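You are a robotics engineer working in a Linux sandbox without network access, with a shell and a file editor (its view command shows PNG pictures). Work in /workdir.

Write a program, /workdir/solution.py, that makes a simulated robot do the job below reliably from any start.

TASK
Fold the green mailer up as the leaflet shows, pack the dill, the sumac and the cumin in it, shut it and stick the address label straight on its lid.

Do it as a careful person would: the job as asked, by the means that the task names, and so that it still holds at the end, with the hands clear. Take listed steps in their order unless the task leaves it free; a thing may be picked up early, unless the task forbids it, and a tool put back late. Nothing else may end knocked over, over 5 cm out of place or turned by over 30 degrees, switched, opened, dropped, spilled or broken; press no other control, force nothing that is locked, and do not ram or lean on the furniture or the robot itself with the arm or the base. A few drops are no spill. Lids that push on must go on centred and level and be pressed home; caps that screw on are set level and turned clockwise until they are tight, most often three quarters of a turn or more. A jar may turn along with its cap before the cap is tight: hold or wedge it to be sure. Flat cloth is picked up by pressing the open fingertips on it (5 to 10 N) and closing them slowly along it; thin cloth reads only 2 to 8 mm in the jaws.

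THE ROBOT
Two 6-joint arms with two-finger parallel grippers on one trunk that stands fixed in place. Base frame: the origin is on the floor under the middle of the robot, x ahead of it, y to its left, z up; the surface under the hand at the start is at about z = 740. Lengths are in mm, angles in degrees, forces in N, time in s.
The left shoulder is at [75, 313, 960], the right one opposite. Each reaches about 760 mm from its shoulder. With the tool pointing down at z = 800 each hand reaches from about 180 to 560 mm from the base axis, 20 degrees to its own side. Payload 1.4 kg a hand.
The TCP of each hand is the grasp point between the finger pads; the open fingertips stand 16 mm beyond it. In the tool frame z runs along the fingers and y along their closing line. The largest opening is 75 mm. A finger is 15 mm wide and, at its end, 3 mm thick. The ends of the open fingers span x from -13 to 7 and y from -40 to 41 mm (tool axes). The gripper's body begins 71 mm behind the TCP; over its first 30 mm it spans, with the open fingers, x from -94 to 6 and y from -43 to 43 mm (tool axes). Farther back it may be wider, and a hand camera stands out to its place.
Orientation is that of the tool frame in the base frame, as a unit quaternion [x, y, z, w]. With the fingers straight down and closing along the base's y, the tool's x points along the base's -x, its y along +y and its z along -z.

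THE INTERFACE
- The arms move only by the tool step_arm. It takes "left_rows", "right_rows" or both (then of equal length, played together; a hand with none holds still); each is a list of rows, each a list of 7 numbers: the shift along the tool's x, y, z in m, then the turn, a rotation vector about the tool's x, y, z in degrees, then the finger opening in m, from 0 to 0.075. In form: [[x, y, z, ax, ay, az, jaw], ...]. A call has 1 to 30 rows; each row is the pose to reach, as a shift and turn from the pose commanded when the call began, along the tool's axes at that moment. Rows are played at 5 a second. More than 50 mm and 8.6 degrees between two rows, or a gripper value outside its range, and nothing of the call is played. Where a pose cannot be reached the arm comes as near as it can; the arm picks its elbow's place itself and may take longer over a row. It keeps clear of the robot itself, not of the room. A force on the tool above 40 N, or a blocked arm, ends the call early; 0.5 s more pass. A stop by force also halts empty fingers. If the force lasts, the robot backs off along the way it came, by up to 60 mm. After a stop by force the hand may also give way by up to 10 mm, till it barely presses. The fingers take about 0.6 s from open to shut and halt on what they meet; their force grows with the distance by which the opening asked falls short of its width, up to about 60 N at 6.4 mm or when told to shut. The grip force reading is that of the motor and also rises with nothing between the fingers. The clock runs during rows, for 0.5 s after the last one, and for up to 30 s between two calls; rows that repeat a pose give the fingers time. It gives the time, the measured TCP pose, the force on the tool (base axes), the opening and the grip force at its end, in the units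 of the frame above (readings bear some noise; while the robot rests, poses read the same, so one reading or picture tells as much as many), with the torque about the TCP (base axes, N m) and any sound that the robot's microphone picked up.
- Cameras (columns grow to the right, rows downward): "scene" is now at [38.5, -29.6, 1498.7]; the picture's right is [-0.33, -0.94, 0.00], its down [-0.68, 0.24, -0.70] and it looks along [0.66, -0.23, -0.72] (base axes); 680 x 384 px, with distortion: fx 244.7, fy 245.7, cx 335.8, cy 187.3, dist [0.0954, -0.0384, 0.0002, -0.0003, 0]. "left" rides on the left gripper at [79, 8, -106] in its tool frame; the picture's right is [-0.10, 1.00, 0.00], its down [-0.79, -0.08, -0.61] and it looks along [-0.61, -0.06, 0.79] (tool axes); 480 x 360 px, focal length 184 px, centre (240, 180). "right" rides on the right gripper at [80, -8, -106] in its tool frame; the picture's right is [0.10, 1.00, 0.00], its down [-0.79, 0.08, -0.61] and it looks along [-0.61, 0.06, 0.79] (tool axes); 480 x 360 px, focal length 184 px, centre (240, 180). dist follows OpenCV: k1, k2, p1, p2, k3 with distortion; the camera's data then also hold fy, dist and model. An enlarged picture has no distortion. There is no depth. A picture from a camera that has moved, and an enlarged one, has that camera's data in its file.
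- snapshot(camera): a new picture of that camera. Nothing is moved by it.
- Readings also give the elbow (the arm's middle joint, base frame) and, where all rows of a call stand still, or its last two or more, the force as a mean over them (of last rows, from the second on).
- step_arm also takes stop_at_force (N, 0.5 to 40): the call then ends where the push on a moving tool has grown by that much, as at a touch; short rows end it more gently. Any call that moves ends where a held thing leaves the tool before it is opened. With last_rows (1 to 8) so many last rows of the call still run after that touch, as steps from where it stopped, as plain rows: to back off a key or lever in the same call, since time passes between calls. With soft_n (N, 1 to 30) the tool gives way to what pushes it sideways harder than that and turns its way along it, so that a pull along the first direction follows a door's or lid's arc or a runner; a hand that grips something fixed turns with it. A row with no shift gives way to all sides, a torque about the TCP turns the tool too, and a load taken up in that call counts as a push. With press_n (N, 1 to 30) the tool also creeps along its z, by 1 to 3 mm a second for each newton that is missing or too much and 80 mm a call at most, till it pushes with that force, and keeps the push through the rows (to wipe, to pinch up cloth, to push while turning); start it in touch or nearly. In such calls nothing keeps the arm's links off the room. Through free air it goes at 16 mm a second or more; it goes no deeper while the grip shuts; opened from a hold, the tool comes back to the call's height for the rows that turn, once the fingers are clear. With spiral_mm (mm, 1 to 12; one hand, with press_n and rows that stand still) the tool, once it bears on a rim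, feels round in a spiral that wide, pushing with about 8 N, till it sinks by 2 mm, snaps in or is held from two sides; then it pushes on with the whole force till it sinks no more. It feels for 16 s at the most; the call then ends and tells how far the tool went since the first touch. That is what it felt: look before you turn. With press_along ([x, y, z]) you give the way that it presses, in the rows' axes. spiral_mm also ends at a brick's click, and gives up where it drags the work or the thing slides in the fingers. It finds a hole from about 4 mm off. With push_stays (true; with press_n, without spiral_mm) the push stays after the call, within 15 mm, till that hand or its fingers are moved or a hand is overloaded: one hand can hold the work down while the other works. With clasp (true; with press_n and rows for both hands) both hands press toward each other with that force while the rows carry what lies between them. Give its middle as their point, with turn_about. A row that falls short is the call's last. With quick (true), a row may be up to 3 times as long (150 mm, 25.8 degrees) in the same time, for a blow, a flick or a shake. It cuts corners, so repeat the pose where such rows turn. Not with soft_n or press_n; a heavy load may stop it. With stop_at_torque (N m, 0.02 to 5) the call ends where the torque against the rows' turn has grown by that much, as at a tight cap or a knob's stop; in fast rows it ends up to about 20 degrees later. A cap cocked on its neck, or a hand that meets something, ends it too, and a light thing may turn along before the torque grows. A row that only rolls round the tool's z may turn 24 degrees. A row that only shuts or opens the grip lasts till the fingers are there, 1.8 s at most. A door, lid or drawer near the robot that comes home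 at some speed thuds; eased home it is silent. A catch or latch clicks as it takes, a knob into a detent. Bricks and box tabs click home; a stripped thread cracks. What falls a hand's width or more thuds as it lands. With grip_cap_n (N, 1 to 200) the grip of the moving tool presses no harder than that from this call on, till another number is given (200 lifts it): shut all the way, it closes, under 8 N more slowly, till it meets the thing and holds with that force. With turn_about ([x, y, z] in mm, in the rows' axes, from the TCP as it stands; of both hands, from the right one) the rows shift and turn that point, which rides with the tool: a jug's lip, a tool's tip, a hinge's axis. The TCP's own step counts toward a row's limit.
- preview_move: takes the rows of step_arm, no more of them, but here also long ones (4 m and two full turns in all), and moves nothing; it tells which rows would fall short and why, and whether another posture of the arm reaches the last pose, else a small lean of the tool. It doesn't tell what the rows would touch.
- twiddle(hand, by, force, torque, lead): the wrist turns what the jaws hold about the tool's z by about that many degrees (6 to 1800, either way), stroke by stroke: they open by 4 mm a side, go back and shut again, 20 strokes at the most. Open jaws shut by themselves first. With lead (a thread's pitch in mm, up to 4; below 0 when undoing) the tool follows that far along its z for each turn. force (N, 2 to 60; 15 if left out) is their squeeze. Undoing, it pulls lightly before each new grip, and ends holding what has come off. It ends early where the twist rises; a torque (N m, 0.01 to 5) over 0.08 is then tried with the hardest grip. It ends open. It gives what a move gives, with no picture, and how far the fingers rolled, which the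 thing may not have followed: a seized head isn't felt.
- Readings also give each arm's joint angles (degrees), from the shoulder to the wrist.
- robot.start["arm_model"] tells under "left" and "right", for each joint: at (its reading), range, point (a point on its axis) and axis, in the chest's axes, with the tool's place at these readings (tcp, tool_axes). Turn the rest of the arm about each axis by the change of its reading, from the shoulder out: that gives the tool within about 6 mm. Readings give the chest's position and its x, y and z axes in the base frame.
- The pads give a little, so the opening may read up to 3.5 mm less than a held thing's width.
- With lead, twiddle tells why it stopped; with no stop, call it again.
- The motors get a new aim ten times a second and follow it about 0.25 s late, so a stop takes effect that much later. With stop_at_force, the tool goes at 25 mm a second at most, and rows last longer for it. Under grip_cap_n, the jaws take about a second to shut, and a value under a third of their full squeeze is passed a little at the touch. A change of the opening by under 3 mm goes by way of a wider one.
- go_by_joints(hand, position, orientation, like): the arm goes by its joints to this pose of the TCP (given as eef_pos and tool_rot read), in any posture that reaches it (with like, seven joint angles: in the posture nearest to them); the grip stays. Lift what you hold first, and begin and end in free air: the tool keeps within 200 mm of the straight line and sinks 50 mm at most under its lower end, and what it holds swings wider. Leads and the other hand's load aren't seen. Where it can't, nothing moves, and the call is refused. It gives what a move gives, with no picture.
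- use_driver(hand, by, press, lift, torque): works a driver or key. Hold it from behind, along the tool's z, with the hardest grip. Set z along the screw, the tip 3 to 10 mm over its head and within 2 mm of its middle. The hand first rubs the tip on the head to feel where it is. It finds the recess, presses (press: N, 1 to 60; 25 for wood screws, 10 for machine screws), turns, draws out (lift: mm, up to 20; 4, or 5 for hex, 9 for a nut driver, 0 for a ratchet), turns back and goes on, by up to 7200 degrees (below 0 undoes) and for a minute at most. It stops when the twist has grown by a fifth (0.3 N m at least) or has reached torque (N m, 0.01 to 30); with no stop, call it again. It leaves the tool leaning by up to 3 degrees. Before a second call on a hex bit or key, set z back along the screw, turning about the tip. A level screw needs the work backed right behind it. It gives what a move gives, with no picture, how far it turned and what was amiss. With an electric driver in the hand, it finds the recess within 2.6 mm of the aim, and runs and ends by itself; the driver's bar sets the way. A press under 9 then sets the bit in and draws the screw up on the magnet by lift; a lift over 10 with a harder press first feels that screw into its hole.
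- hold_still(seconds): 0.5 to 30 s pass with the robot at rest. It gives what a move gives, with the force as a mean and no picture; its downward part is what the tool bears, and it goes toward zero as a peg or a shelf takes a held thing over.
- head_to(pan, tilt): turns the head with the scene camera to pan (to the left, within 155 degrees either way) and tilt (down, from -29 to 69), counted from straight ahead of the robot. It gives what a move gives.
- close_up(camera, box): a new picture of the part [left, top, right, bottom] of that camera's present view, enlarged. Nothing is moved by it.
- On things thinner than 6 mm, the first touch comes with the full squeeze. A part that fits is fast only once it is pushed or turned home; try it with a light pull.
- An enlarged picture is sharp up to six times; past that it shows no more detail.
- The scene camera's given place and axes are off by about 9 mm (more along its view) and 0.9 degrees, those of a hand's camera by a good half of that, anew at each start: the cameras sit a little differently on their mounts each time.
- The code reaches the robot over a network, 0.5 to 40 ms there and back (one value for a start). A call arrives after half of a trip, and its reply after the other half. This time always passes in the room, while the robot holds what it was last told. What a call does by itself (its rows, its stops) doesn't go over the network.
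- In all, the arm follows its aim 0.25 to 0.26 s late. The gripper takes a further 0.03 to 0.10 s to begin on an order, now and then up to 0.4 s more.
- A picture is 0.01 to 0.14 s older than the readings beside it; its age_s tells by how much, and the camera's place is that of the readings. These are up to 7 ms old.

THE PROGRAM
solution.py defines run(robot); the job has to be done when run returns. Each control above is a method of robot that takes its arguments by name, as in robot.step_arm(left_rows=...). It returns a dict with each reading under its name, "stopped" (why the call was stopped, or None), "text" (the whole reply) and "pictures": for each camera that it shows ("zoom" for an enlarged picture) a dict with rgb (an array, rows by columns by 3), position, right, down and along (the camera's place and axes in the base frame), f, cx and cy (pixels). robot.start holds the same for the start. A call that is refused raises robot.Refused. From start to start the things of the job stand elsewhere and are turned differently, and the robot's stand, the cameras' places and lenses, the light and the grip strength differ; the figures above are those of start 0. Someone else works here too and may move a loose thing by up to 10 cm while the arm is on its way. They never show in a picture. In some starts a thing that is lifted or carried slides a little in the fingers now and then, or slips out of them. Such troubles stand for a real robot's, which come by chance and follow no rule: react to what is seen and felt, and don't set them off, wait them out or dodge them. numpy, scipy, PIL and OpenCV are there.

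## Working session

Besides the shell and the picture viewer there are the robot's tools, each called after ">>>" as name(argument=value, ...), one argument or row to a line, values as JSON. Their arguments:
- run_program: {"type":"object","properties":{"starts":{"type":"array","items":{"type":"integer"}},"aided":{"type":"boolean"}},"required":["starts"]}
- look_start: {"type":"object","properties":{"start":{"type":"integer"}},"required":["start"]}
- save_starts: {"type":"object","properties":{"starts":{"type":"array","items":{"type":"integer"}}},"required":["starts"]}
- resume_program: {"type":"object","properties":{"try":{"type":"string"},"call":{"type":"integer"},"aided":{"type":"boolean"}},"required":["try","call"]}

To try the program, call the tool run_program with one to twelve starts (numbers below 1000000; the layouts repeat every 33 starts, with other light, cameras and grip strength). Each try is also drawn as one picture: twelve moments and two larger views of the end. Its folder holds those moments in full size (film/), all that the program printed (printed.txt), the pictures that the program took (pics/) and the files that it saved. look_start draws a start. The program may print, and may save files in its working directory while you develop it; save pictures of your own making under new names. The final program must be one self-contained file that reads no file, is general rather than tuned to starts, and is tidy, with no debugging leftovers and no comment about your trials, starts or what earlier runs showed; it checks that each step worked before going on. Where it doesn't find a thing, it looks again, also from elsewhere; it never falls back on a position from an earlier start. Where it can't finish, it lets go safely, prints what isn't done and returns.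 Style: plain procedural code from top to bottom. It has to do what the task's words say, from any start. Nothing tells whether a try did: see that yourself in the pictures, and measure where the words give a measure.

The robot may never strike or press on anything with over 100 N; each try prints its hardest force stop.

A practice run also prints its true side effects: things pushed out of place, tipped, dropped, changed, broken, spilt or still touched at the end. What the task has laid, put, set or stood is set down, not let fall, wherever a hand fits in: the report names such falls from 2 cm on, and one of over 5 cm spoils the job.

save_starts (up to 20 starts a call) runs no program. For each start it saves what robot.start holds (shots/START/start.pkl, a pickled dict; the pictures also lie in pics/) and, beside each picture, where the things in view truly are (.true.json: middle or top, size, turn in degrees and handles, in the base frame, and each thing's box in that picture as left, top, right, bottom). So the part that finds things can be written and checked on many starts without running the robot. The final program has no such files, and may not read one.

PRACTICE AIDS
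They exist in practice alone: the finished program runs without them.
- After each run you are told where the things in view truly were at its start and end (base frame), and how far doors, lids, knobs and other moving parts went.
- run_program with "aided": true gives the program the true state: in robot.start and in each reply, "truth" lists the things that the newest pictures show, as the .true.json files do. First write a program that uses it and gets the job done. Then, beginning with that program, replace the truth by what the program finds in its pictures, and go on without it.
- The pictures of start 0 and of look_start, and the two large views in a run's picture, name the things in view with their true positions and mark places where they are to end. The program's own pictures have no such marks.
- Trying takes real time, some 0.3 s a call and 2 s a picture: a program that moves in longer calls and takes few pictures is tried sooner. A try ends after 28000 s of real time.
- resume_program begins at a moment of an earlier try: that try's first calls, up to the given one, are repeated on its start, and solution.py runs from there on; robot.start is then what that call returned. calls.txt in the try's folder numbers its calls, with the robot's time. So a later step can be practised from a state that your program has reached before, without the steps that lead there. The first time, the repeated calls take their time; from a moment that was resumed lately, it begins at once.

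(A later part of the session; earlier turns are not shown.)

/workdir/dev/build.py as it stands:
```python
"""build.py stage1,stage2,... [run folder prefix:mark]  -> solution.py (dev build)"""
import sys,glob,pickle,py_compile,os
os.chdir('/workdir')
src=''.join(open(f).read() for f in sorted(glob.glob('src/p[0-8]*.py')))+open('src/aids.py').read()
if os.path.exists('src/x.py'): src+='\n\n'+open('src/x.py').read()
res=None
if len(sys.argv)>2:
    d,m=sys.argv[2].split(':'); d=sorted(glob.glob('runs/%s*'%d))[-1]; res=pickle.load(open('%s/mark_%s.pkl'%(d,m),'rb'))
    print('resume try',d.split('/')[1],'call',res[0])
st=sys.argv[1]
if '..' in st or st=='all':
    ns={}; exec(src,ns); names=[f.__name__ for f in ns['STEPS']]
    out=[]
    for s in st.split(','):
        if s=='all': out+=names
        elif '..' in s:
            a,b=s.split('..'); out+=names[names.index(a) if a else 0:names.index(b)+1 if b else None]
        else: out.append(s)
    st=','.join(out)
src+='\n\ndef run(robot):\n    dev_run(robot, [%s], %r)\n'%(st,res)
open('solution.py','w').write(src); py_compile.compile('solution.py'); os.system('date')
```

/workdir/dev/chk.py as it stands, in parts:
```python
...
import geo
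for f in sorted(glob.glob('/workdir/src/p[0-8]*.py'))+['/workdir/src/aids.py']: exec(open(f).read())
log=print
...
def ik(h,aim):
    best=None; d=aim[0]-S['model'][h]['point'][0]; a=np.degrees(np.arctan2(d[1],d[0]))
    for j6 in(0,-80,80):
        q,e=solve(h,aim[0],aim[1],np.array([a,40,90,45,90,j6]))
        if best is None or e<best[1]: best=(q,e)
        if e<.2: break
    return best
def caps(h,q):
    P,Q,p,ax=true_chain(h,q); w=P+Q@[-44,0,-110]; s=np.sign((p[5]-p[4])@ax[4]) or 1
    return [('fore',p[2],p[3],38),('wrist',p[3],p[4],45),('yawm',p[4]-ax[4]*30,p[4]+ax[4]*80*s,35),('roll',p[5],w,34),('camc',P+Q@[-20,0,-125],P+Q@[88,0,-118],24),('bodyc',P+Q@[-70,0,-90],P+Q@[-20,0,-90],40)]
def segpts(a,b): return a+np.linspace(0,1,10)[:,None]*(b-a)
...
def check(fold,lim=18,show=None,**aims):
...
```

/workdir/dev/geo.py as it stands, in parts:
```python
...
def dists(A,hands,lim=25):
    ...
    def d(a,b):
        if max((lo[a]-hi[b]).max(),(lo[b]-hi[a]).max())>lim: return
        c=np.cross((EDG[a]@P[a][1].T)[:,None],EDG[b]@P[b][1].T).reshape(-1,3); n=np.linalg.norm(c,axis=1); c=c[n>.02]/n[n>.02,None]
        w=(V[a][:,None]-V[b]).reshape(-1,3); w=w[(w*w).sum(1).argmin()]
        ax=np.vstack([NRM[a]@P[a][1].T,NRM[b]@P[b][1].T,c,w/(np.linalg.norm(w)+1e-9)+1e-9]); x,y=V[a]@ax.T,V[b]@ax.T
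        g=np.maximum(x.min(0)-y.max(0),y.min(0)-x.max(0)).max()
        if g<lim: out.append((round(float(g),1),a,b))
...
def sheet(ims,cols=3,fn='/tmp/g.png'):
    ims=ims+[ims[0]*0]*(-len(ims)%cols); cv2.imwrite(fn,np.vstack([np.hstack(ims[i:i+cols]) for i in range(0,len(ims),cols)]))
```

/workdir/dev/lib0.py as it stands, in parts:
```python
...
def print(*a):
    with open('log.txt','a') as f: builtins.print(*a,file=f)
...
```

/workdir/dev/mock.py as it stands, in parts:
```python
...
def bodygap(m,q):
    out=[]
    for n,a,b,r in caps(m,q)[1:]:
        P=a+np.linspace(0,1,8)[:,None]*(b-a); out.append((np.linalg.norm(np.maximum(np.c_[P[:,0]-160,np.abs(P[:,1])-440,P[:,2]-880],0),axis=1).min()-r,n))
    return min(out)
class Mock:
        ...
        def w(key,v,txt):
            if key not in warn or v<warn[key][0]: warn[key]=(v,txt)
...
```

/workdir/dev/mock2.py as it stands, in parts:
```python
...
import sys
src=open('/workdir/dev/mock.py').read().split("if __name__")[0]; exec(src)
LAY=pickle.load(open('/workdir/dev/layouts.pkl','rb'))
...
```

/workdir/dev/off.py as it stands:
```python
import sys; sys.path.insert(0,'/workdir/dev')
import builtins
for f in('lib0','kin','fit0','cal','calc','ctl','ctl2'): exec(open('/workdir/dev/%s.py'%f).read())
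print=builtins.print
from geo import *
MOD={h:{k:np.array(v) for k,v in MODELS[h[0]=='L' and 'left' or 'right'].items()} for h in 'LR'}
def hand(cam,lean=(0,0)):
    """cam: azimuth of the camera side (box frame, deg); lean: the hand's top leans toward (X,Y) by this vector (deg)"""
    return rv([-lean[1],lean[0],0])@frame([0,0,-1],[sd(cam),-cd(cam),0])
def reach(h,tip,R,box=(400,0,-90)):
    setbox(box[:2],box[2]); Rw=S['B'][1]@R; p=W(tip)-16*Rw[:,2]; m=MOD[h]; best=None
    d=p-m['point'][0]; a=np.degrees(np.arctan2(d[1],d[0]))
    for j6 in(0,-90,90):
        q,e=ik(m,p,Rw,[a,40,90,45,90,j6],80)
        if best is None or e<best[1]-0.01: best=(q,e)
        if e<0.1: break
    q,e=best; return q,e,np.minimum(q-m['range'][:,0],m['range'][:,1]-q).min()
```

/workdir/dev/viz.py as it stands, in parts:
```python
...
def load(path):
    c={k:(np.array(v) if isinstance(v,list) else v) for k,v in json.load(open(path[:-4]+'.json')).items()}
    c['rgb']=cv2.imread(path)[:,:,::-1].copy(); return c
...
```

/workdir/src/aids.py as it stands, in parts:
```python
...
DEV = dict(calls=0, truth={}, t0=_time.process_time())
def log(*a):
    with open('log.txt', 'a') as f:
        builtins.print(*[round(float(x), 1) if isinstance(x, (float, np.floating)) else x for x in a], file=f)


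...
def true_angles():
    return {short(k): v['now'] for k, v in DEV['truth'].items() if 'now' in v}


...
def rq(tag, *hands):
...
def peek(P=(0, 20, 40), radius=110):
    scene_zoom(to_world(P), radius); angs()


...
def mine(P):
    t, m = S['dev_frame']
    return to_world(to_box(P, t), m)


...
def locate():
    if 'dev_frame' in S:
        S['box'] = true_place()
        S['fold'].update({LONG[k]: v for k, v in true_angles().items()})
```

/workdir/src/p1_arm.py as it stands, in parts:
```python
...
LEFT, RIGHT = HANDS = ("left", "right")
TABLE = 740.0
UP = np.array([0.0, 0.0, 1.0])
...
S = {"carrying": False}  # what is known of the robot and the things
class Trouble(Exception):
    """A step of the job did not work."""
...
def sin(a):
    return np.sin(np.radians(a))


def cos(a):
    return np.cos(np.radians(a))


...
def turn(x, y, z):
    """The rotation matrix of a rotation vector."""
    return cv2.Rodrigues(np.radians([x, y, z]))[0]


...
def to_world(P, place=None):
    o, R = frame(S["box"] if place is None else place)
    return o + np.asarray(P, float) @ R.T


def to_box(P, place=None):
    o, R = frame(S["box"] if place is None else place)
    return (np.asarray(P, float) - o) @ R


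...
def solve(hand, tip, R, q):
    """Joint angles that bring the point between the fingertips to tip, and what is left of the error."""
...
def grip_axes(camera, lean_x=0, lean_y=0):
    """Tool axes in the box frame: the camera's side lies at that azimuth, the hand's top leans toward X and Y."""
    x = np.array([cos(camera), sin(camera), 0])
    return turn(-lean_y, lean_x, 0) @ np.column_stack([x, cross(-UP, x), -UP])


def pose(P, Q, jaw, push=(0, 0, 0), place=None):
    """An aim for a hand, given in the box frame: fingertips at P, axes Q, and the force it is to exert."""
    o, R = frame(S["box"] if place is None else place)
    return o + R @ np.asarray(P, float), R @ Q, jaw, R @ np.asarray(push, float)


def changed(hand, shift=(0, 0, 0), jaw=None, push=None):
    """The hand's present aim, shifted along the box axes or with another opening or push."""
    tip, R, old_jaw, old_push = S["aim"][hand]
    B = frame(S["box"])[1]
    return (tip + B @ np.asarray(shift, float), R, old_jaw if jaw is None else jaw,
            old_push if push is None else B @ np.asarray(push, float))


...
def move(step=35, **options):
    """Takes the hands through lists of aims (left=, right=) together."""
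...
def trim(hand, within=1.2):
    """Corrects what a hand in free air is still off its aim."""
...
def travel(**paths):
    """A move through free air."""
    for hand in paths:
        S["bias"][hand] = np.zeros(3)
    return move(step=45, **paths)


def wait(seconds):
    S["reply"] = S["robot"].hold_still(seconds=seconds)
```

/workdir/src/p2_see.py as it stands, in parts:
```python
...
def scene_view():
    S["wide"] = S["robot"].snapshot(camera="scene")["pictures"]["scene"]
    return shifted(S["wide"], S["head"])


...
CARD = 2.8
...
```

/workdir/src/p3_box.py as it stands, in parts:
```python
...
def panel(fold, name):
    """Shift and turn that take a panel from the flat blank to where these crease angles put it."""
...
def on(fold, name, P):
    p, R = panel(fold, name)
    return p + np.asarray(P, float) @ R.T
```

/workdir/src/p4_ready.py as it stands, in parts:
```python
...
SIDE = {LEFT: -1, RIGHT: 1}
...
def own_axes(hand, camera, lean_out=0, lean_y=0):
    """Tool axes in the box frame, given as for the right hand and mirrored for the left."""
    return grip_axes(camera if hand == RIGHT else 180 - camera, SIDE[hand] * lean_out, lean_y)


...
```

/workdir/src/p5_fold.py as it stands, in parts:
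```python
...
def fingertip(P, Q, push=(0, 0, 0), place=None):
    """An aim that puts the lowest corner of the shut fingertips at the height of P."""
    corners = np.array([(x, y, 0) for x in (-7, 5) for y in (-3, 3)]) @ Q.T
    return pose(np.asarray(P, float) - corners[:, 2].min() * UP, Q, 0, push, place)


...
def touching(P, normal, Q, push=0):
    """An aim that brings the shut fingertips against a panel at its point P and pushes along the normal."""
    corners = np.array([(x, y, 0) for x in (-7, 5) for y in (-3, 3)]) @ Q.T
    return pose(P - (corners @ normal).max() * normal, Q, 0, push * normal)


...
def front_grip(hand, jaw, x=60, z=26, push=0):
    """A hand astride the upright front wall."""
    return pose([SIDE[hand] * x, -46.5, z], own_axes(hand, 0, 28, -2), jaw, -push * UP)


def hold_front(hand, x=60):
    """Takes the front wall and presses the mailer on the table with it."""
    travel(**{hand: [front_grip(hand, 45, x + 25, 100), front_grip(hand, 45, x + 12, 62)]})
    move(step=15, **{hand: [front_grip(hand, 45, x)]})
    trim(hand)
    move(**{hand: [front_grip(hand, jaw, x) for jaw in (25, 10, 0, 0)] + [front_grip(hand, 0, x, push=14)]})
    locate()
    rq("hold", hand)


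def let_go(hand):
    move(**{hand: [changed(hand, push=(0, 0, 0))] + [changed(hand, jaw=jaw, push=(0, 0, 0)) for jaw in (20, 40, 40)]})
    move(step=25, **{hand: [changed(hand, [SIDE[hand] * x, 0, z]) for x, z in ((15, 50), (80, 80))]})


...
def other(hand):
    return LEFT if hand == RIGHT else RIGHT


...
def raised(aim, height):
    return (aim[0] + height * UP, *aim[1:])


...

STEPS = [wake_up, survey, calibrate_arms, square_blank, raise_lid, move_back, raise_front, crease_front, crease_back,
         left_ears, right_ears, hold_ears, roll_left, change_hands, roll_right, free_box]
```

View /tmp/m.png

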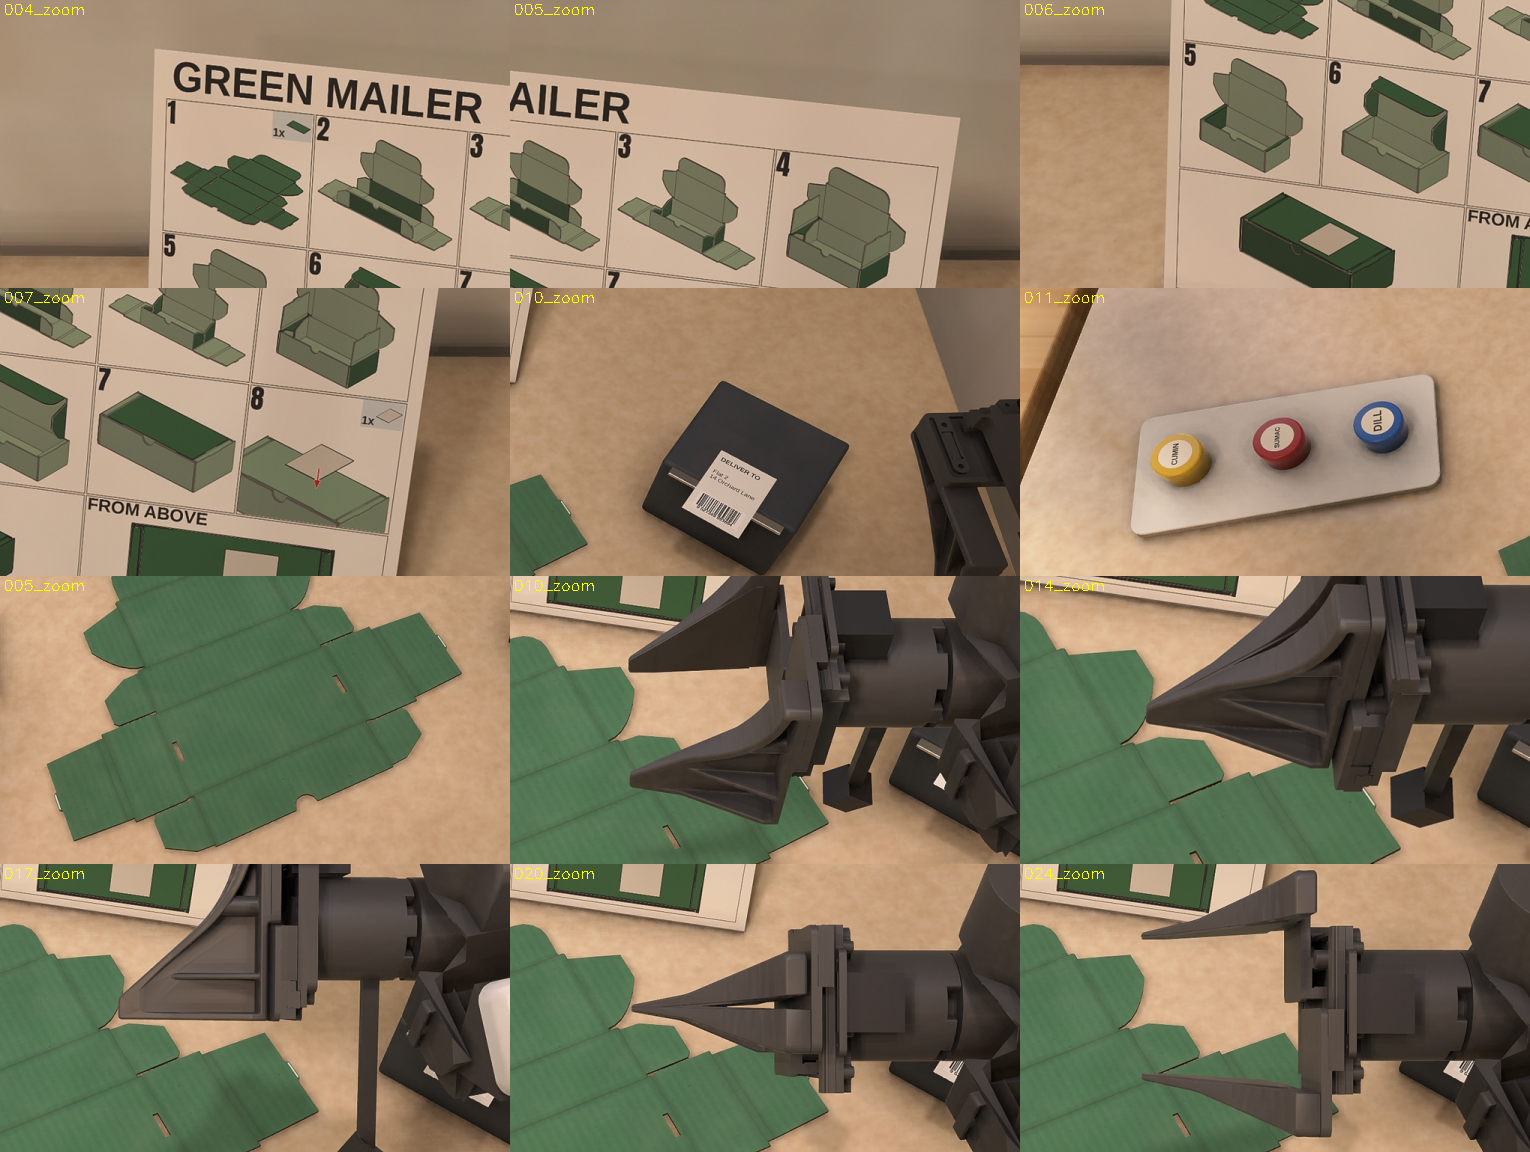

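```bash
cd /workdir && cat > /tmp/c4.py <<'E'
exec(open('/workdir/dev/chk.py').read())
L=pickle.load(open('/workdir/dev/layouts.pkl','rb'))
print(S['model'][RIGHT]['range'].round(0).tolist())
def plat(h,q):
    return min(np.linalg.norm(np.maximum(np.c_[P[:,0]-160,np.abs(P[:,1])-440,P[:,2]-880],0),axis=1).min()-r for n,u,v,r in caps(h,q) for P in [segpts(u,v)])
def low(h,q): return min(min(u[2],v[2])-r-740 for n,u,v,r in caps(h,q)[:4])
for P in ((785,365),(711,281),(694,366),(508,541),(336,478),(599,198),(375,286)):
    az=np.degrees(np.arctan2(313-P[1],75-P[0])); out=[]
    for lean in range(10,70,5):
        a=pose([0,0,14],grip_axes(0,lean),60,place=[P[0],P[1],az]); q,e=ik(LEFT,a)
        if e<1: out.append('%d(%.0f)'%(lean,q[2]))
    print('tin',P,*out)
for k in (22,30,24,6,3,8,21,4,7,2,10,26,13,29,18,0):
    T=L[k]['T']['address label']; pl=[*T['centre'][:2],T['yaw']]; out=[]
    for cam in (0,180):
        ok=[]
        for lean in range(20,95,5):
            a=pose([0,-22,75],grip_axes(cam,0,-lean),20,place=pl); q,e=ik(RIGHT,a)
            if e<1 and plat(RIGHT,q)>10 and low(RIGHT,q)>5: ok.append(lean)
        out.append((cam,ok[:1],ok[-1:]))
    print(k,pl,out)
E
python3 /tmp/c4.py
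```

```text
[[-148.0, 173.0], [-88.0, 118.0], [2.0, 175.0], [-88.0, 88.0], [2.0, 178.0], [-118.0, 118.0]]
tin (785, 365) 60(32) 65(44)
tin (711, 281) 40(42) 45(56) 50(66) 55(73) 60(79) 65(84)
tin (694, 366) 35(35) 40(52) 45(64) 50(72) 55(79) 60(85) 65(89)
tin (508, 541) 10(50) 15(64) 20(74) 25(84) 30(92) 35(99) 40(106) 45(112) 50(117) 55(122) 60(126) 65(129)
tin (336, 478) 10(120) 15(126) 20(132) 25(138) 30(143) 35(149) 40(154) 45(159) 50(163) 55(167)
tin (599, 198) 15(35) 20(54) 25(66) 30(77) 35(85) 40(93) 45(99) 50(105) 55(110) 60(114) 65(118)
tin (375, 286) 10(123) 15(129) 20(135) 25(141) 30(147) 35(152) 40(157) 45(162) 50(167) 55(170)
22 [337.0, -440.0, -98.0] [(0, [20], [40]), (180, [20], [40])]
30 [342.0, -341.0, -59.0] [(0, [], []), (180, [20], [50])]
24 [344.0, -428.0, -62.0] [(0, [], []), (180, [20], [50])]
6 [371.0, -300.0, -117.0] [(0, [20], [55]), (180, [20], [25])]
3 [379.0, -282.0, -56.0] [(0, [], []), (180, [20], [70])]
8 [384.0, -281.0, -103.0] [(0, [20], [50]), (180, [20], [45])]
21 [395.0, -344.0, -117.0] [(0, [20], [65]), (180, [20], [50])]
4 [399.0, -415.0, -78.0] [(0, [], []), (180, [20], [65])]
7 [459.0, -262.0, -124.0] [(0, [20], [80]), (180, [75], [75])]
2 [457.0, -256.0, -95.0] [(0, [20], [65]), (180, [20], [60])]
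10 [494.0, -193.0, -95.0] [(0, [20], [75]), (180, [20], [70])]
26 [535.0, -222.0, -118.0] [(0, [20], [85]), (180, [70], [80])]
13 [605.0, -382.0, -55.0] [(0, [75], [85]), (180, [20], [85])]
29 [617.0, -435.0, -53.0] [(0, [80], [85]), (180, [30], [85])]
18 [458.0, -417.0, -54.0] [(0, [], []), (180, [20], [85])]
0 [453.0, -445.0, -58.0] [(0, [85], [85]), (180, [20], [85])]
```

```bash
cd /workdir && python3 - <<'E'
s=open('src/p5_fold.py').read()
s=s[:s.index('STEPS = [')].rstrip()+'\n'
open('src/p5_fold.py','w').write(s)
open('src/p6_pack.py','w').write('''

# ---------------------------------------------------------------- packing

TINS = ("dill", "sumac", "cumin")
BOARD = 8.0


def reach(hand, aim):
    """Joint angles for an aim, or None if the arm can't get there."""
    d = aim[0] - S["model"][hand]["point"][0]
    for roll in (0, -80, 80):
        q, miss = solve(hand, aim[0], aim[1], np.array([np.degrees(np.arctan2(d[1], d[0])), 40, 90, 45, 90, roll]))
        if miss < 1:
            return q
    return None


def tin_aim(place, lean, floor, jaw, lift=0):
    """The left hand on a tin that stands at place on a floor of that height. It leans the way that place is turned."""
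    return pose([-(lean - 20) / 6, 0, floor + 5 + (lean - 20) / 12 + lift], grip_axes(0, lean), jaw, place=place)


def tin_approach(P, others):
    """The most upright way to take the tin at P: its place turned to the hand's side, and the hand's lean."""
    shoulder = S["model"][LEFT]["point"][0]
    toward = np.degrees(np.arctan2(shoulder[1] - P[1], shoulder[0] - P[0]))
    for lean in range(20, 51, 5):
        for swing in (-30, -15, 0, 15):
            place = [P[0], P[1], toward + swing]
            aim = tin_aim(place, lean, P[2] - TABLE, 64)
            camera = aim[0] + aim[1] @ [88, 0, -134]
            q = reach(LEFT, aim)
            if q is not None and q[2] > 40 and all(np.linalg.norm(camera - other) > 62 for other in others):
                return place, lean
    raise Trouble("a tin is out of reach")


def pack_tin(name, slot):
    tins = find_tins()
    P = tins.pop(name)
    place, lean = tin_approach(P, tins.values())
    floor = P[2] - TABLE
    travel(left=[tin_aim(place, lean, floor, 66, lift) for lift in (90, 32)])
    trim(LEFT)
    move(step=12, left=[tin_aim(place, lean, floor, 66)])
    move(left=[tin_aim(place, lean, floor, jaw) for jaw in (50, 38, 36, 36)])
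    rq("tin", LEFT)
    S["carrying"] = True
    goal = [*to_world([slot, 0, 0])[:2], S["box"][2] + 180]
    ways = [[*to_world([x, y, 0])[:2], goal[2]] for x, y in ((-170, -45), (slot, -22))]
    move(step=30, left=[tin_aim(place, lean, floor, 36, 40)] + [tin_aim(way, lean, CARD, 36, 72) for way in ways]
         + [tin_aim(goal, lean, CARD, 36, 60)])
    trim(LEFT)
    move(step=14, left=[tin_aim(goal, lean, CARD, 36, 8)])
    move(step=3, left=[tin_aim(goal, lean, CARD, 36)])
    rq("set", LEFT)
    S["carrying"] = False
    move(left=[tin_aim(goal, lean, CARD, jaw) for jaw in (45, 52, 52)])
    move(step=30, left=[tin_aim(goal, lean, CARD, 52, 60), tin_aim(ways[1], lean, CARD, 52, 72), tin_aim(ways[0], lean, CARD, 60, 90)])
    locate()
    peek()


def pack():
    tins = find_tins()
    leans = {name: tin_approach(tins[name], [])[1] for name in TINS}
    slots = dict(zip(sorted(TINS[::-1], key=leans.get), (-48, 0, 48)))
    log(leans, slots)
    for name in TINS:
        pack_tin(name, slots[name])
    log({k: to_box(v) for k, v in find_tins().items()})


# ---------------------------------------------------------------- shutting

def lid_aim(hand, x, h, ahead, lean, jaw, push=(0, 0, 0)):
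    """A hand from the side with its fingers flat to the lid, h above the lid's crease and ahead of its plane."""
    R = panel(S["fold"], "lid")[1] @ turn(-90, 0, 0)
    P = on(S["fold"], "lid", [SIDE[hand] * x, 99 + h, CARD / 2 + ahead])
    return pose(P, R @ own_axes(hand, 0, lean), jaw, push)


def tuck_aim(angle, push=0, gap=0):
    fold = dict(S["fold"], tuck=angle)
    Q = own_axes(RIGHT, 0, 40, np.interp(angle, [0, 60], [8, -8]))
    return touching(on(fold, "tuck", [-20, 222, -gap]), panel(fold, "tuck")[1][:, 2], Q, push)


def fold_tuck():
    """The left hand holds the lid by its edge while the right bends the tuck flap over."""
    peak, behind = 128, tuck_aim(0, gap=18)
    travel(left=[lid_aim(LEFT, 170, 70, 0, 60, 40), lid_aim(LEFT, 145, 58, 0, 68, 40)],
           right=[raised(changed(RIGHT), 70), raised(behind, 45)])
    move(step=20, left=[lid_aim(LEFT, 62, 46, 0, 68, 40)], right=[behind])
    trim(LEFT)
    move(left=[lid_aim(LEFT, 62, 46, 0, 68, jaw) for jaw in (20, 8, 0, 0)])
    locate()
    rq("lid held", *HANDS); peek((0, 50, 120), 130)
    held = S["aim"][LEFT]
    for part in np.split(np.linspace(0, peak, 12), 3):
        pushes = [tuck_aim(a, np.interp(a, [0, 25, peak], [0, 9, 11])) for a in part]
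        move(step=8, right=pushes, left=[(*held[:3], -aim[3] * [1, 1, 0]) for aim in pushes])
        rq("tuck", *HANDS); peek((0, 50, 120), 130)
    wait(2)
    peek((0, 50, 120), 130)
    move(step=15, right=[tuck_aim(a) for a in np.linspace(peak, 60, 4)] + [tuck_aim(60, gap=15)], left=[held])
    move(step=30, right=[changed(RIGHT, d) for d in ([60, -10, 40], [170, -40, 0])],
         left=[changed(LEFT, jaw=40), changed(LEFT, [-90, 0, 10], jaw=40), changed(LEFT, [-110, -70, 10], jaw=40)])
    locate()
    rq("let", *HANDS); peek((0, 50, 100), 130)


def wing_aim(hand, angle, push=0, gap=0):
    """The front finger on the outside of a wing that stands at angle, the rear finger behind the lid."""
    x = 81.7 + 32 * cos(angle) + (1.4 + gap) * sin(angle)
    ahead = 32 * sin(angle) - (1.4 + gap) * cos(angle)
    front = ahead - np.interp(angle, [80, 100], [3, 0])
    rear = min(front, np.interp(angle, [100, 125], [-8, -1.4]))
    x += np.interp(angle, [0, 60, 120, 150], [0, 3.5, 3.5, 0])
    force = push * np.array([-SIDE[hand] * sin(angle), -max(cos(angle), 0), 0])
    return lid_aim(hand, x, 50, (front + rear) / 2, 62, front - rear, force)


def fold_wing(hand):
    holder, peak = other(hand), 148
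    hold_front(holder, 25, 33)
    behind = wing_aim(hand, 0, gap=14)
    out = to_world([SIDE[hand] * 45, 0, 0]) - to_world([0, 0, 0])
    travel(**{hand: [lid_aim(hand, 175, 60, 60, 55, 0), (behind[0] + out, *behind[1:]), behind]})
    trim(hand)
    rq("behind", *HANDS)
    for part in np.split(np.linspace(0, peak, 12), 4):
        move(step=8, **{hand: [wing_aim(hand, a, np.interp(a, [0, 20, 100, 140], [0, 5, 6, 2])) for a in part]})
        rq("wing", *HANDS); peek((SIDE[hand] * 60, 40, 100), 90)
    wait(3)
    peek((SIDE[hand] * 60, 40, 100), 90)
    move(step=20, **{hand: [wing_aim(hand, a) for a in (120, 95, 75)]})
    move(step=30, **{hand: [changed(hand, [SIDE[hand] * x, y, 0]) for x, y in ((60, 0), (80, -70))]})
    let_go(holder)
    locate()
    rq("let", *HANDS); peek((0, 50, 100), 130)


def right_wing():
    fold_wing(RIGHT)


def left_wing():
    fold_wing(LEFT)


def shut_aim(angle, tuck, load=0, gap=0):
    """The right hand's rear finger on the lid, which stands at angle, and its front finger on the tuck flap."""
    fold = {"back": max(S["fold"]["back"], min(87, 80 + angle / 3)), "lid": angle, "tuck": tuck or 0}
    Q = own_axes(RIGHT, 0, 20, -np.interp(angle, [0, 20, 45], [-8, 5, 15]))
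    rear, back = on(fold, "lid", [0, 99 + 60, -gap]), Q[:, 1] * np.sign(Q[1, 1])
    jaw = 73
    if tuck:
        root, way = on(fold, "tuck", [0, 188, 0]), panel(fold, "tuck")[1][:, 1]
        jaw = (rear - root - way * ((rear - root) @ Q[:, 2]) / (way @ Q[:, 2])) @ back
    return pose(rear - back * jaw / 2, Q, jaw, load * panel(fold, "lid")[1][:, 2])


def press_roll(hand, z=56, push=0):
    return fingertip([SIDE[hand] * 90.5, 10, z], own_axes(hand, -90, 34, -20), -push * UP)


def shut():
    """The left hand holds the mailer down while the right lowers the lid and steers the tuck flap in."""
    start = S["fold"]["lid"]
    travel(left=[raised(changed(LEFT), 0), press_roll(LEFT, 66)],
           right=[(lambda a: (a[0] + [0, -110, 60], *a[1:]))(shut_aim(start, 0, gap=8)), raised(shut_aim(start, 0, gap=8), 60)])
    trim(LEFT)
    move(step=4, left=[press_roll(LEFT), press_roll(LEFT, push=18)])
    move(step=15, right=[shut_aim(start, 0, gap=8)])
    locate()
    rq("ready", *HANDS); peek((0, 20, 80), 130)
    for part in np.split(np.linspace(start, 52, 8), 2):
        move(step=8, right=[shut_aim(a, 0, np.interp(a, [start, start + 15], [0, 6])) for a in part])
        rq("lid", *HANDS); peek((0, 0, 70), 110)
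    move(right=[shut_aim(52, t, 6) for t in (70, 85, 100, 115, 115)])
    rq("tucked", *HANDS); peek((0, 0, 70), 110)
    move(step=4, right=[shut_aim(a, 115, 6) for a in (58, 64, 70)])
    rq("in", *HANDS); peek((0, 0, 70), 110)
    move(step=5, right=[shut_aim(a, 0, 6) for a in (70, 70, 78, 86, 92)])
    wait(2)
    rq("home", *HANDS); peek((0, 0, 70), 110)
    move(step=20, right=[changed(RIGHT, d, push=(0, 0, 0)) for d in ([0, 0, 50], [170, -30, 90])])
    rq("off", *HANDS); peek((0, 0, 70), 110)
    move(step=20, left=[press_roll(LEFT), changed(LEFT, [-30, 0, 40], push=(0, 0, 0)), changed(LEFT, [-110, -20, 70], push=(0, 0, 0))])
    locate()
    rq("free", *HANDS); peek((0, 0, 60), 110); log(true_angles())


STEPS = [wake_up, survey, calibrate_arms, square_blank, raise_lid, move_back, raise_front, crease_front, crease_back,
         left_ears, right_ears, hold_ears, roll_left, change_hands, roll_right, free_box,
         pack, fold_tuck, right_wing, left_wing, shut]
''')
s=open('src/p5_fold.py').read()
s=s.replace('def hold_front(hand, x=60):','def hold_front(hand, x=60, z=26):').replace('[front_grip(hand, 45, x)]})','[front_grip(hand, 45, x, z)]})').replace('[front_grip(hand, jaw, x) for jaw in (25, 10, 0, 0)] + [front_grip(hand, 0, x, push=14)]','[front_grip(hand, jaw, x, z) for jaw in (25, 10, 0, 0)] + [front_grip(hand, 0, x, z, 14)]')
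open('src/p5_fold.py','w').write(s)
open('src/aids.py','a').write('''

def find_tins():
    if 'wide' in S and 'dev_frame' in S: scene_view()
    return {n: mine(np.array(DEV['truth'][n]['centre']) - [0, 0, 11]) for n in TINS}
''')
E
cat > /tmp/c5.py <<'E'
exec(open('/workdir/dev/chk.py').read())
S['box']=np.array([396,33,-87.])
f={'back':84,'lid':-1,'front':87}
for h in HANDS: f.update({h+' outer':90,h+' top':82,h+' inner':97,h+' back ear':90,h+' front ear':90})
S['fold']=f; ims=[]
def short_(t): return t
for t in (0,45,90,128): print('tuck',t,check(dict(f,tuck=t),lim=8,show=ims if t in(0,128) else None,left=lid_aim(LEFT,62,46,0,68,3),right=tuck_aim(t)))
f['tuck']=72
for a in (0,40,70,90,120,148): print('wing',a,check({**f,'right wing':a},lim=5,show=ims if a in(90,148) else None,left=front_grip(LEFT,3,25,33),right=wing_aim(RIGHT,a)))
f['right wing']=85
print('lw',check({**f,'left wing':90},lim=8,right=front_grip(RIGHT,3,25,33),left=wing_aim(LEFT,90)))
f['left wing']=85
for a,t in ((0,0),(25,0),(52,0),(52,115),(70,115),(90,0)): 
    A=shut_aim(a,t); print('shut',a,t,round(A[2]),to_box(A[0]),check({**f,'back':87 if a>20 else 84,'lid':a,'tuck':t or (72 if a<60 else 92)},lim=8,show=ims if t else None,left=press_roll(LEFT,57),right=A))
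geo.sheet(ims)
E
python3 /tmp/c5.py
```

```text
tuck 0 Rtipp-tuck -1, Lfinm-lid 0, Lfinm-lwg 0, Lfinm-tuck 0, Ltipm-lid 0, Ltipm-lwg 0, Rfinp-tuck 4, Ltipm-tuck 5
tuck 45 Lfinm-tuck -0, Rtipp-tuck 0, Lfinm-lid 0, Lfinm-lwg 0, Ltipm-lid 0, Ltipm-lwg 0, Ltipm-tuck 4
tuck 90 Lfinm-tuck -1, Rtipp-tuck -0, Lfinm-lid 0, Lfinm-lwg 0, Ltipm-lid 0, Ltipm-lwg 0, Ltipm-tuck 4
tuck 128 Lfinm-tuck -2, Ltipm-tuck -2, Rtipm-tuck -0, Lfinm-lid 0, Lfinm-lwg 0, Ltipm-lid 0, Ltipm-lwg 0
wing 0 Rtipp-rwg -2, Ltipm-fw -2, Lfinm-fw 0
wing 40 Ltipm-fw -2, Rtipp-rwg -1, Lfinm-fw 0
wing 70 Ltipm-fw -2, Lfinm-fw 0, Rtipp-rwg 0
wing 90 Ltipm-fw -2, Lfinm-fw 0, Rtipp-rwg 0
wing 120 Ltipm-fw -2, Lfinm-fw 0, Rtipp-rwg 0, Rfinm-lid 1, Rtipm-lid 1, Rfinm-rwg 3, Rfinm-tuck 4, Rtipm-tuck 4
wing 148 Rfinp-tuck -11, Ltipm-fw -2, Rtipp-rwg -2, Rfinm-lid 0, Rtipm-lid 0, Lfinm-fw 0, Rfinm-rwg 0, Rtipm-tuck 1
lw Rtipp-fw -2, Ltipm-lwg 0, Rfinp-fw 0, Ltipp-lid 7
shut 0 0 73 [  0.9  23.5 118.1] Rtipm-lid -0, Rfinm-lid 1, Ltipp-lwt 1, Rtipm-tuck 2, Rfinm-tuck 2, Ltipp-low 3, Ltipm-liw 4, Ltipm-lwg 7
shut 25 0 73 [ -0.8  -8.2 105.6] Rtipm-lid -0, Ltipp-lwt 1, Ltipm-lwg 2, Ltipp-low 3, Ltipm-liw 4, Rfinm-lid 6
shut 52 0 73 [ -1.6 -30.4  85. ] Rtipm-lid -1, Ltipp-lwt 1, Ltipm-lwg 2, Ltipp-low 3, Ltipm-liw 4
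shut 52 115 33 [ -0.7 -11.1  90. ] Rtipm-lid -1, Rtipp-tuck -0, Ltipp-lwt 1, Ltipm-lwg 2, Ltipp-low 3, Ltipm-liw 4
shut 70 115 29 [ -0.7 -19.5  74.9] Rtipm-lid -2, Rtipp-tuck -0, Ltipp-lwt 1, Ltipp-low 3, Ltipm-lwg 3, Ltipm-liw 4, Rfinp-tuck 6, Ltipm-lid 7
shut 90 0 73 [ -1.6 -45.9  49.1] Rtipm-lid -2, Ltipp-lwt 1, Ltipp-low 3, Ltipm-liw 4, Ltipm-lid 6, Ltipm-lwg 6
```

View /tmp/g.png

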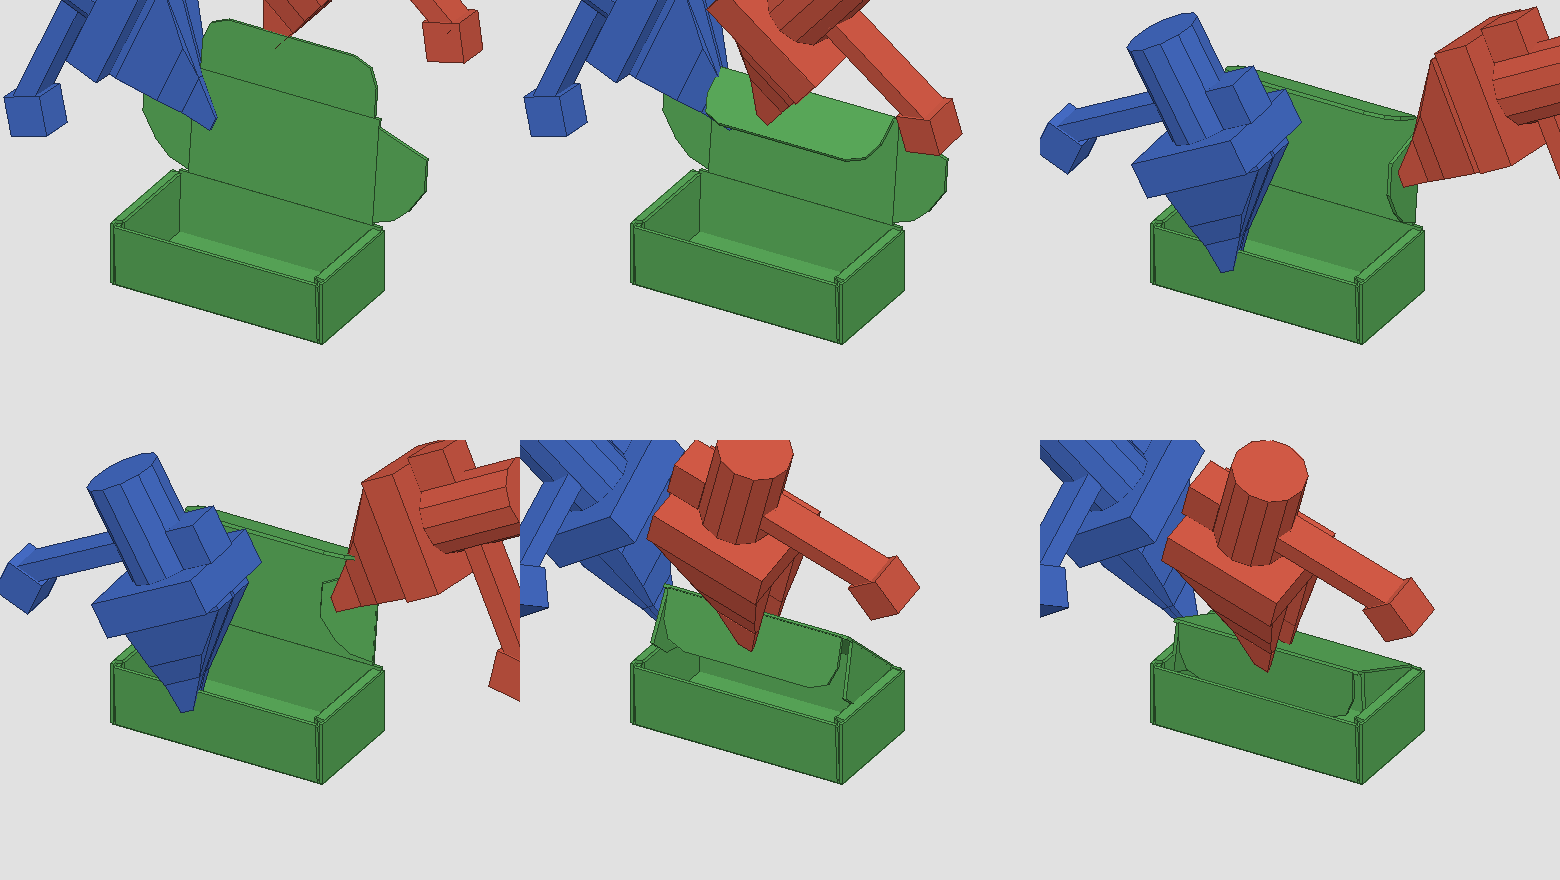

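```bash
cd /workdir && sed -i 's/lid_aim(LEFT, 62, 46, 0, 68,/lid_aim(LEFT, 62, 40, 0, 78,/g; s/lid_aim(LEFT, 145, 58, 0, 68, 40)/lid_aim(LEFT, 145, 56, 0, 76, 40)/; s/lid_aim(hand, x, 50, (front + rear) \/ 2, 62,/lid_aim(hand, x, 42, (front + rear) \/ 2, np.interp(angle, [60, 130], [62, 78]),/; s/own_axes(hand, -90, 34, -20), -push/own_axes(hand, -90, 40, -20), -push/' src/p6_pack.py && sed -i 's/lid_aim(LEFT,62,46,0,68,3)/lid_aim(LEFT,62,40,0,78,3)/; s/^print(.lw.*/print("lw",check({**f,"left wing":148},lim=8,right=front_grip(RIGHT,3,25,33),left=wing_aim(LEFT,148)))/' /tmp/c5.py && python3 /tmp/c5.py | cut -c1-170; python3 dev/build.py change_hands..shut 043_start27:click_left; cat dev/mock.py | head -60
```

```text
tuck 0 Rtipp-tuck -1, Lfinm-lid 0, Lfinm-lwg 0, Ltipm-lid 0, Ltipm-lwg 0, Rfinp-tuck 4
tuck 45 Rtipp-tuck 0, Lfinm-lid 0, Lfinm-lwg 0, Ltipm-lid 0, Ltipm-lwg 0
tuck 90 Rtipp-tuck -0, Lfinm-lid 0, Lfinm-lwg 0, Ltipm-lid 0, Ltipm-lwg 0
tuck 128 Rtipm-tuck -0, Lfinm-lid 0, Lfinm-lwg 0, Ltipm-lid 0, Ltipm-lwg 0, Lfinm-tuck 6, Ltipm-tuck 7
wing 0 Rtipp-rwg -2, Ltipm-fw -2, Lfinm-fw 0, Rfinp-rwg 4
wing 40 Ltipm-fw -2, Rtipp-rwg -1, Lfinm-fw 0
wing 70 Ltipm-fw -2, Lfinm-fw 0, Rtipp-rwg 0
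wing 90 Ltipm-fw -2, Lfinm-fw 0, Rtipp-rwg 1
wing 120 Ltipm-fw -2, Lfinm-fw 0, Rtipm-lid 1, Rtipp-rwg 2
wing 148 Ltipm-fw -2, Rtipp-rwg -1, Rfinm-lid -0, Rtipm-lid -0, Lfinm-fw 0, Rfinm-rwg 0, Rfinm-tuck 4
lw Rtipp-fw -2, Ltipm-lwg -1, Lfinp-lid -0, Ltipp-lid -0, Lfinp-lwg 0, Rfinp-fw 0, Lfinp-tuck 4
shut 0 0 73 [  0.9  23.5 118.1] Rtipm-lid -0, Rfinm-lid 1, Ltipp-lwt 1, Rtipm-tuck 2, Rfinm-tuck 2, Ltipp-low 3, Ltipm-liw 5
shut 25 0 73 [ -0.8  -8.2 105.6] Rtipm-lid -0, Ltipp-lwt 1, Ltipm-lwg 2, Ltipp-low 3, Ltipm-liw 5, Rfinm-lid 6
shut 52 0 73 [ -1.6 -30.4  85. ] Rtipm-lid -1, Ltipp-lwt 1, Ltipm-lwg 2, Ltipp-low 3, Ltipm-liw 5
shut 52 115 33 [ -0.7 -11.1  90. ] Rtipm-lid -1, Rtipp-tuck -0, Ltipp-lwt 1, Ltipm-lwg 2, Ltipp-low 3, Ltipm-liw 5
shut 70 115 29 [ -0.7 -19.5  74.9] Rtipm-lid -2, Rtipp-tuck -0, Ltipp-lwt 1, Ltipp-low 3, Ltipm-lwg 4, Ltipm-liw 5, Rfinp-tuck 6, Ltipm-lid 8
shut 90 0 73 [ -1.6 -45.9  49.1] Rtipm-lid -2, Ltipp-lwt 1, Ltipp-low 3, Ltipm-liw 5, Ltipm-lid 6, Ltipm-lwg 6
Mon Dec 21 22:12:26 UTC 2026
resume try 043_start27 call 194
"""dry run of ../solution.py on a kinematic stand-in"""
import sys,pickle,json,runpy,os,copy
exec(open('/workdir/dev/off.py').read())
def segd(a,b,c,d):
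    t=np.linspace(0,1,12)[:,None]; P=a+t*(b-a); e=d-c; s=np.clip((P-c)@e/(e@e+1e-9),0,1)[:,None]
    return np.linalg.norm(P-c-s*e,axis=1).min()
def caps(m,q):
    P,Q,p,ax=fk(m,q); w=P+Q@[-44,0,-110]
    return [('upper',p[1],p[2],40),('fore',p[2],p[3],38),('wrist',p[3],p[4],70),('yawm',p[4]-ax[4]*30,p[4]+ax[4]*80*np.sign((p[5]-p[4])@ax[4]),35),('roll',p[5],w,34),('camc',P+Q@[-20,0,-125],P+Q@[88,0,-118],24),('bodyc',P+Q@[-70,0,-90],P+Q@[-20,0,-90],40)]
def armgap(ml,ql,mr,qr):
    return min((segd(a[1],a[2],b[1],b[2])-a[3]-b[3],a[0],b[0]) for a in caps(ml,ql) for b in caps(mr,qr))
def bodygap(m,q):
    out=[]
    for n,a,b,r in caps(m,q)[1:]:
        P=a+np.linspace(0,1,8)[:,None]*(b-a); out.append((np.linalg.norm(np.maximum(np.c_[P[:,0]-160,np.abs(P[:,1])-440,P[:,2]-880],0),axis=1).min()-r,n))
    return min(out)
class Mock:
    class Refused(Exception): pass
    def __init__(s,st):
        s.start=pickle.load(open('/workdir/shots/%d/start.pkl'%st,'rb')); t=json.load(open('/workdir/shots/%d/pics/000_scene.true.json'%st))
        s.start['truth']=t; s.r={k:v for k,v in s.start.items() if k!='pictures'}; s.n=0
        s.m={h:arm_model(s.start,h) for h in HANDS}; s.q={h:np.array(s.start[h+'_joint angles'])[JI] for h in HANDS}
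        s.c={h:(np.array(s.start[h+'_eef_pos']),Rot.from_quat(s.start[h+'_tool_rot']).as_matrix()) for h in HANDS}; s.j={h:75 for h in HANDS}
    def reply(s): return dict(copy.deepcopy(s.r),text='',stopped=None)
    def head_to(s,**k): return s.reply()
    def hold_still(s,seconds): s.r['clock']+=seconds; return s.reply()
    def snapshot(s,camera): return dict(pictures={camera:s.start['pictures'][camera]})
    def close_up(s,camera,box): return dict(pictures={'zoom':s.start['pictures'][camera]})
    def step_arm(s,left_rows=None,right_rows=None,**k):
        s.n+=1; rows={h:r for h,r in zip(HANDS,(left_rows,right_rows)) if r}; c0=dict(s.c); warn={}
        def w(key,v,txt):
            if key not in warn or v<warn[key][0]: warn[key]=(v,txt)
        n=len(list(rows.values())[0]); assert n<=30
        for i in range(n):
            for h,r in rows.items():
                p,R=c0[h]; r=r[i]; p,R=p+R@np.array(r[:3])*1000,R@rv(r[3:6]); assert 0<=r[6]<=0.075,r
                qk=3 if k.get("quick") else 1; assert np.linalg.norm(p-s.c[h][0])<=50*qk and np.linalg.norm(rvec(R.T@s.c[h][1]))<=8.6*qk,('row too long',s.n,i)
                s.c[h]=(p,R); s.j[h]=r[6]*1000; s.q[h],e=ik(s.m[h],p,R,s.q[h])
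                if e>1: w(h+'ik',-e,'%s ik %.1f q %s'%(h,e,s.q[h]))
                g=bodygap(s.m[h],s.q[h])
                if g[0]<15: w(h+'b',g[0],'%s body %.0f %s row %d'%(h,*g,i))
            g=armgap(s.m['left'],s.q['left'],s.m['right'],s.q['right'])
            if g[0]<15: w('a',g[0],'arms %.0f %s %s row %d'%(*g,i))
            D=[d for d in dists(None,{h[0].upper():(s.c[h][0]+16*s.c[h][1][:,2]-[0,0,740],s.c[h][1],s.j[h]) for h in HANDS},12) if not(d[2]=='table' and d[1][1:4] in('tip','fin'))]
            if D: w('h',D[0][0],'hands %s row %d'%(D[0],i))
        for v in warn.values(): print('call',s.n,v[1])
        for h in rows:
            q=s.q[h]; s.r[h+'_eef_pos']=s.c[h][0].tolist(); s.r[h+'_tool_rot']=Rot.from_matrix(s.c[h][1]).as_quat().tolist(); s.r[h+'_joint angles']=[q[0],q[1],0,*q[2:]]; s.r[h+'_opening']=s.j[h]
        s.r['clock']+=n*.2+.5
        return s.reply()
if __name__=='__main__':
    os.makedirs('/tmp/mock',exist_ok=True); os.chdir('/tmp/mock'); os.system('rm -f *')
    m=Mock(int(sys.argv[1])); runpy.run_path('/workdir/solution.py')['run'](m); print('calls',m.n,'clock',round(m.r['clock']))
    os.system('grep UNREACH log.txt | head -5')
```

```bash
cd /workdir && cat > dev/mockx.py <<'E'
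def both(**k): return {h+' '+n.replace('_',' '):v for h in ('left','right') for n,v in k.items()}
AFTER={'raise_lid':{'back':43},'raise_front':{'front':60},'crease_front':{'front':80},'crease_back':{'back':79},
 'hold_ears':{'back':85,'front':87},'fold_tuck':{'tuck':72},'right_wing':{'right wing':85},'left_wing':{'left wing':85},'shut':{'lid':90,'tuck':90,'left wing':90,'right wing':90}}
for _h in ('left','right'): AFTER['roll_'+_h]={_h+' outer':90,_h+' top':82,_h+' inner':98,_h+' back ear':90,_h+' front ear':90}
def mark(name):
    if len(sys.argv)==2: print('  --',name,m.n,round(m.r['clock']))
    Z['fold'].update(AFTER.get(name,{}))
ns['mark']=mark
ns['see']=nop; ns['angs']=nop; ns['scene_zoom']=nop; ns['true_angles']=lambda:{'lwt':90,'rwt':90}
def find_tins(): return {n:np.array(LAY[st]['T'][n]['centre'])-[0,0,11] for n in ns['TINS']}
ns['find_tins']=find_tins
def wrap_(name,after):
    f=ns[name]
    def g(*a,**k): r=f(*a,**k); after(*a,**k); return r
    ns[name]=g
wrap_('fold_ear',lambda h,w:Z['fold'].update({h+' '+w+' ear':84}))
wrap_('drag',lambda goal:Z.update(box=np.array(goal)))
_travel=ns['travel']; _step=m.step_arm; SHORT={v:k for k,v in ns['LONG'].items()}
def travel(**p):
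    m.free=list(p); _travel(**p); m.free=None
m.free=None; ns['travel']=travel
def card(h,p,R,j):
    B=ns['frame'](Z['box'])[1]
    D=[d for d in dists({SHORT[k]:v for k,v in Z['fold'].items()},{h[0].upper():(ns['to_box'](p+16*R[:,2]),B.T@R,j)},3) if d[2]!='table']
    return D[0] if D else None
m.card=card
E
python3 - <<'E'
s=open('/workdir/dev/mock.py').read()
s=s.replace("                g=bodygap(s.m[h],s.q[h])\n","                D=getattr(s,'free',None) and h in s.free and s.card(h,p,R,s.j[h])\n                if D: w(h+'c',D[0],'card %s row %d/%d'%(D,i,n))\n                g=bodygap(s.m[h],s.q[h])\n")
open('/workdir/dev/mock.py','w').write(s)
E
python3 dev/build.py all; time python3 dev/mock2.py 27
```

```text
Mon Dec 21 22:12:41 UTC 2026
START 27
  -- wake_up 1 2
  -- survey 1 2
  -- calibrate_arms 27 62
  -- square_blank 31 71
  -- raise_lid 40 98
  -- move_back 44 108
  -- raise_front 54 130
  -- crease_front 59 148
  -- crease_back 65 176
  -- left_ears 80 216
  -- right_ears 93 252
call 95 arms 14 wrist wrist row 2
call 96 arms 14 wrist wrist row 0
call 97 arms 13 wrist wrist row 2
call 98 arms 14 wrist wrist row 0
call 99 arms 14 wrist wrist row 0
call 100 arms 13 wrist wrist row 0
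call 101 arms 15 wrist wrist row 0
call 102 arms 13 bodyc wrist row 2
call 103 arms 13 bodyc wrist row 0
  -- hold_ears 103 268
call 109 arms -13 wrist wrist row 24
call 110 arms -13 wrist wrist row 1
call 111 arms -14 wrist wrist row 1
call 112 arms -14 wrist wrist row 0
  -- roll_left 112 288
call 113 arms -14 wrist wrist row 0
call 114 arms -14 wrist wrist row 0
call 115 arms -15 wrist wrist row 1
call 116 arms -15 wrist wrist row 0
call 116 right body 13 camc row 5
  -- change_hands 116 294
call 122 arms -14 wrist wrist row 24
call 123 arms -14 wrist wrist row 1
call 124 arms -15 wrist wrist row 1
call 125 arms -15 wrist wrist row 0
  -- roll_right 125 312
call 126 arms -15 wrist wrist row 0
call 127 arms -14 wrist wrist row 0
call 129 left body 7 camc row 4
  -- free_box 130 321
  -- pack 154 370
calls 154 clock 370
UNREACH left [-145.    56.   109.5] [  -7.7   46.3   92.6   73.8   16.6 -116. ] 6.0
TROUBLE a pose is out of the right arm's reach
real	0m13.476s
user	0m13.429s
sys	0m0.130s
```

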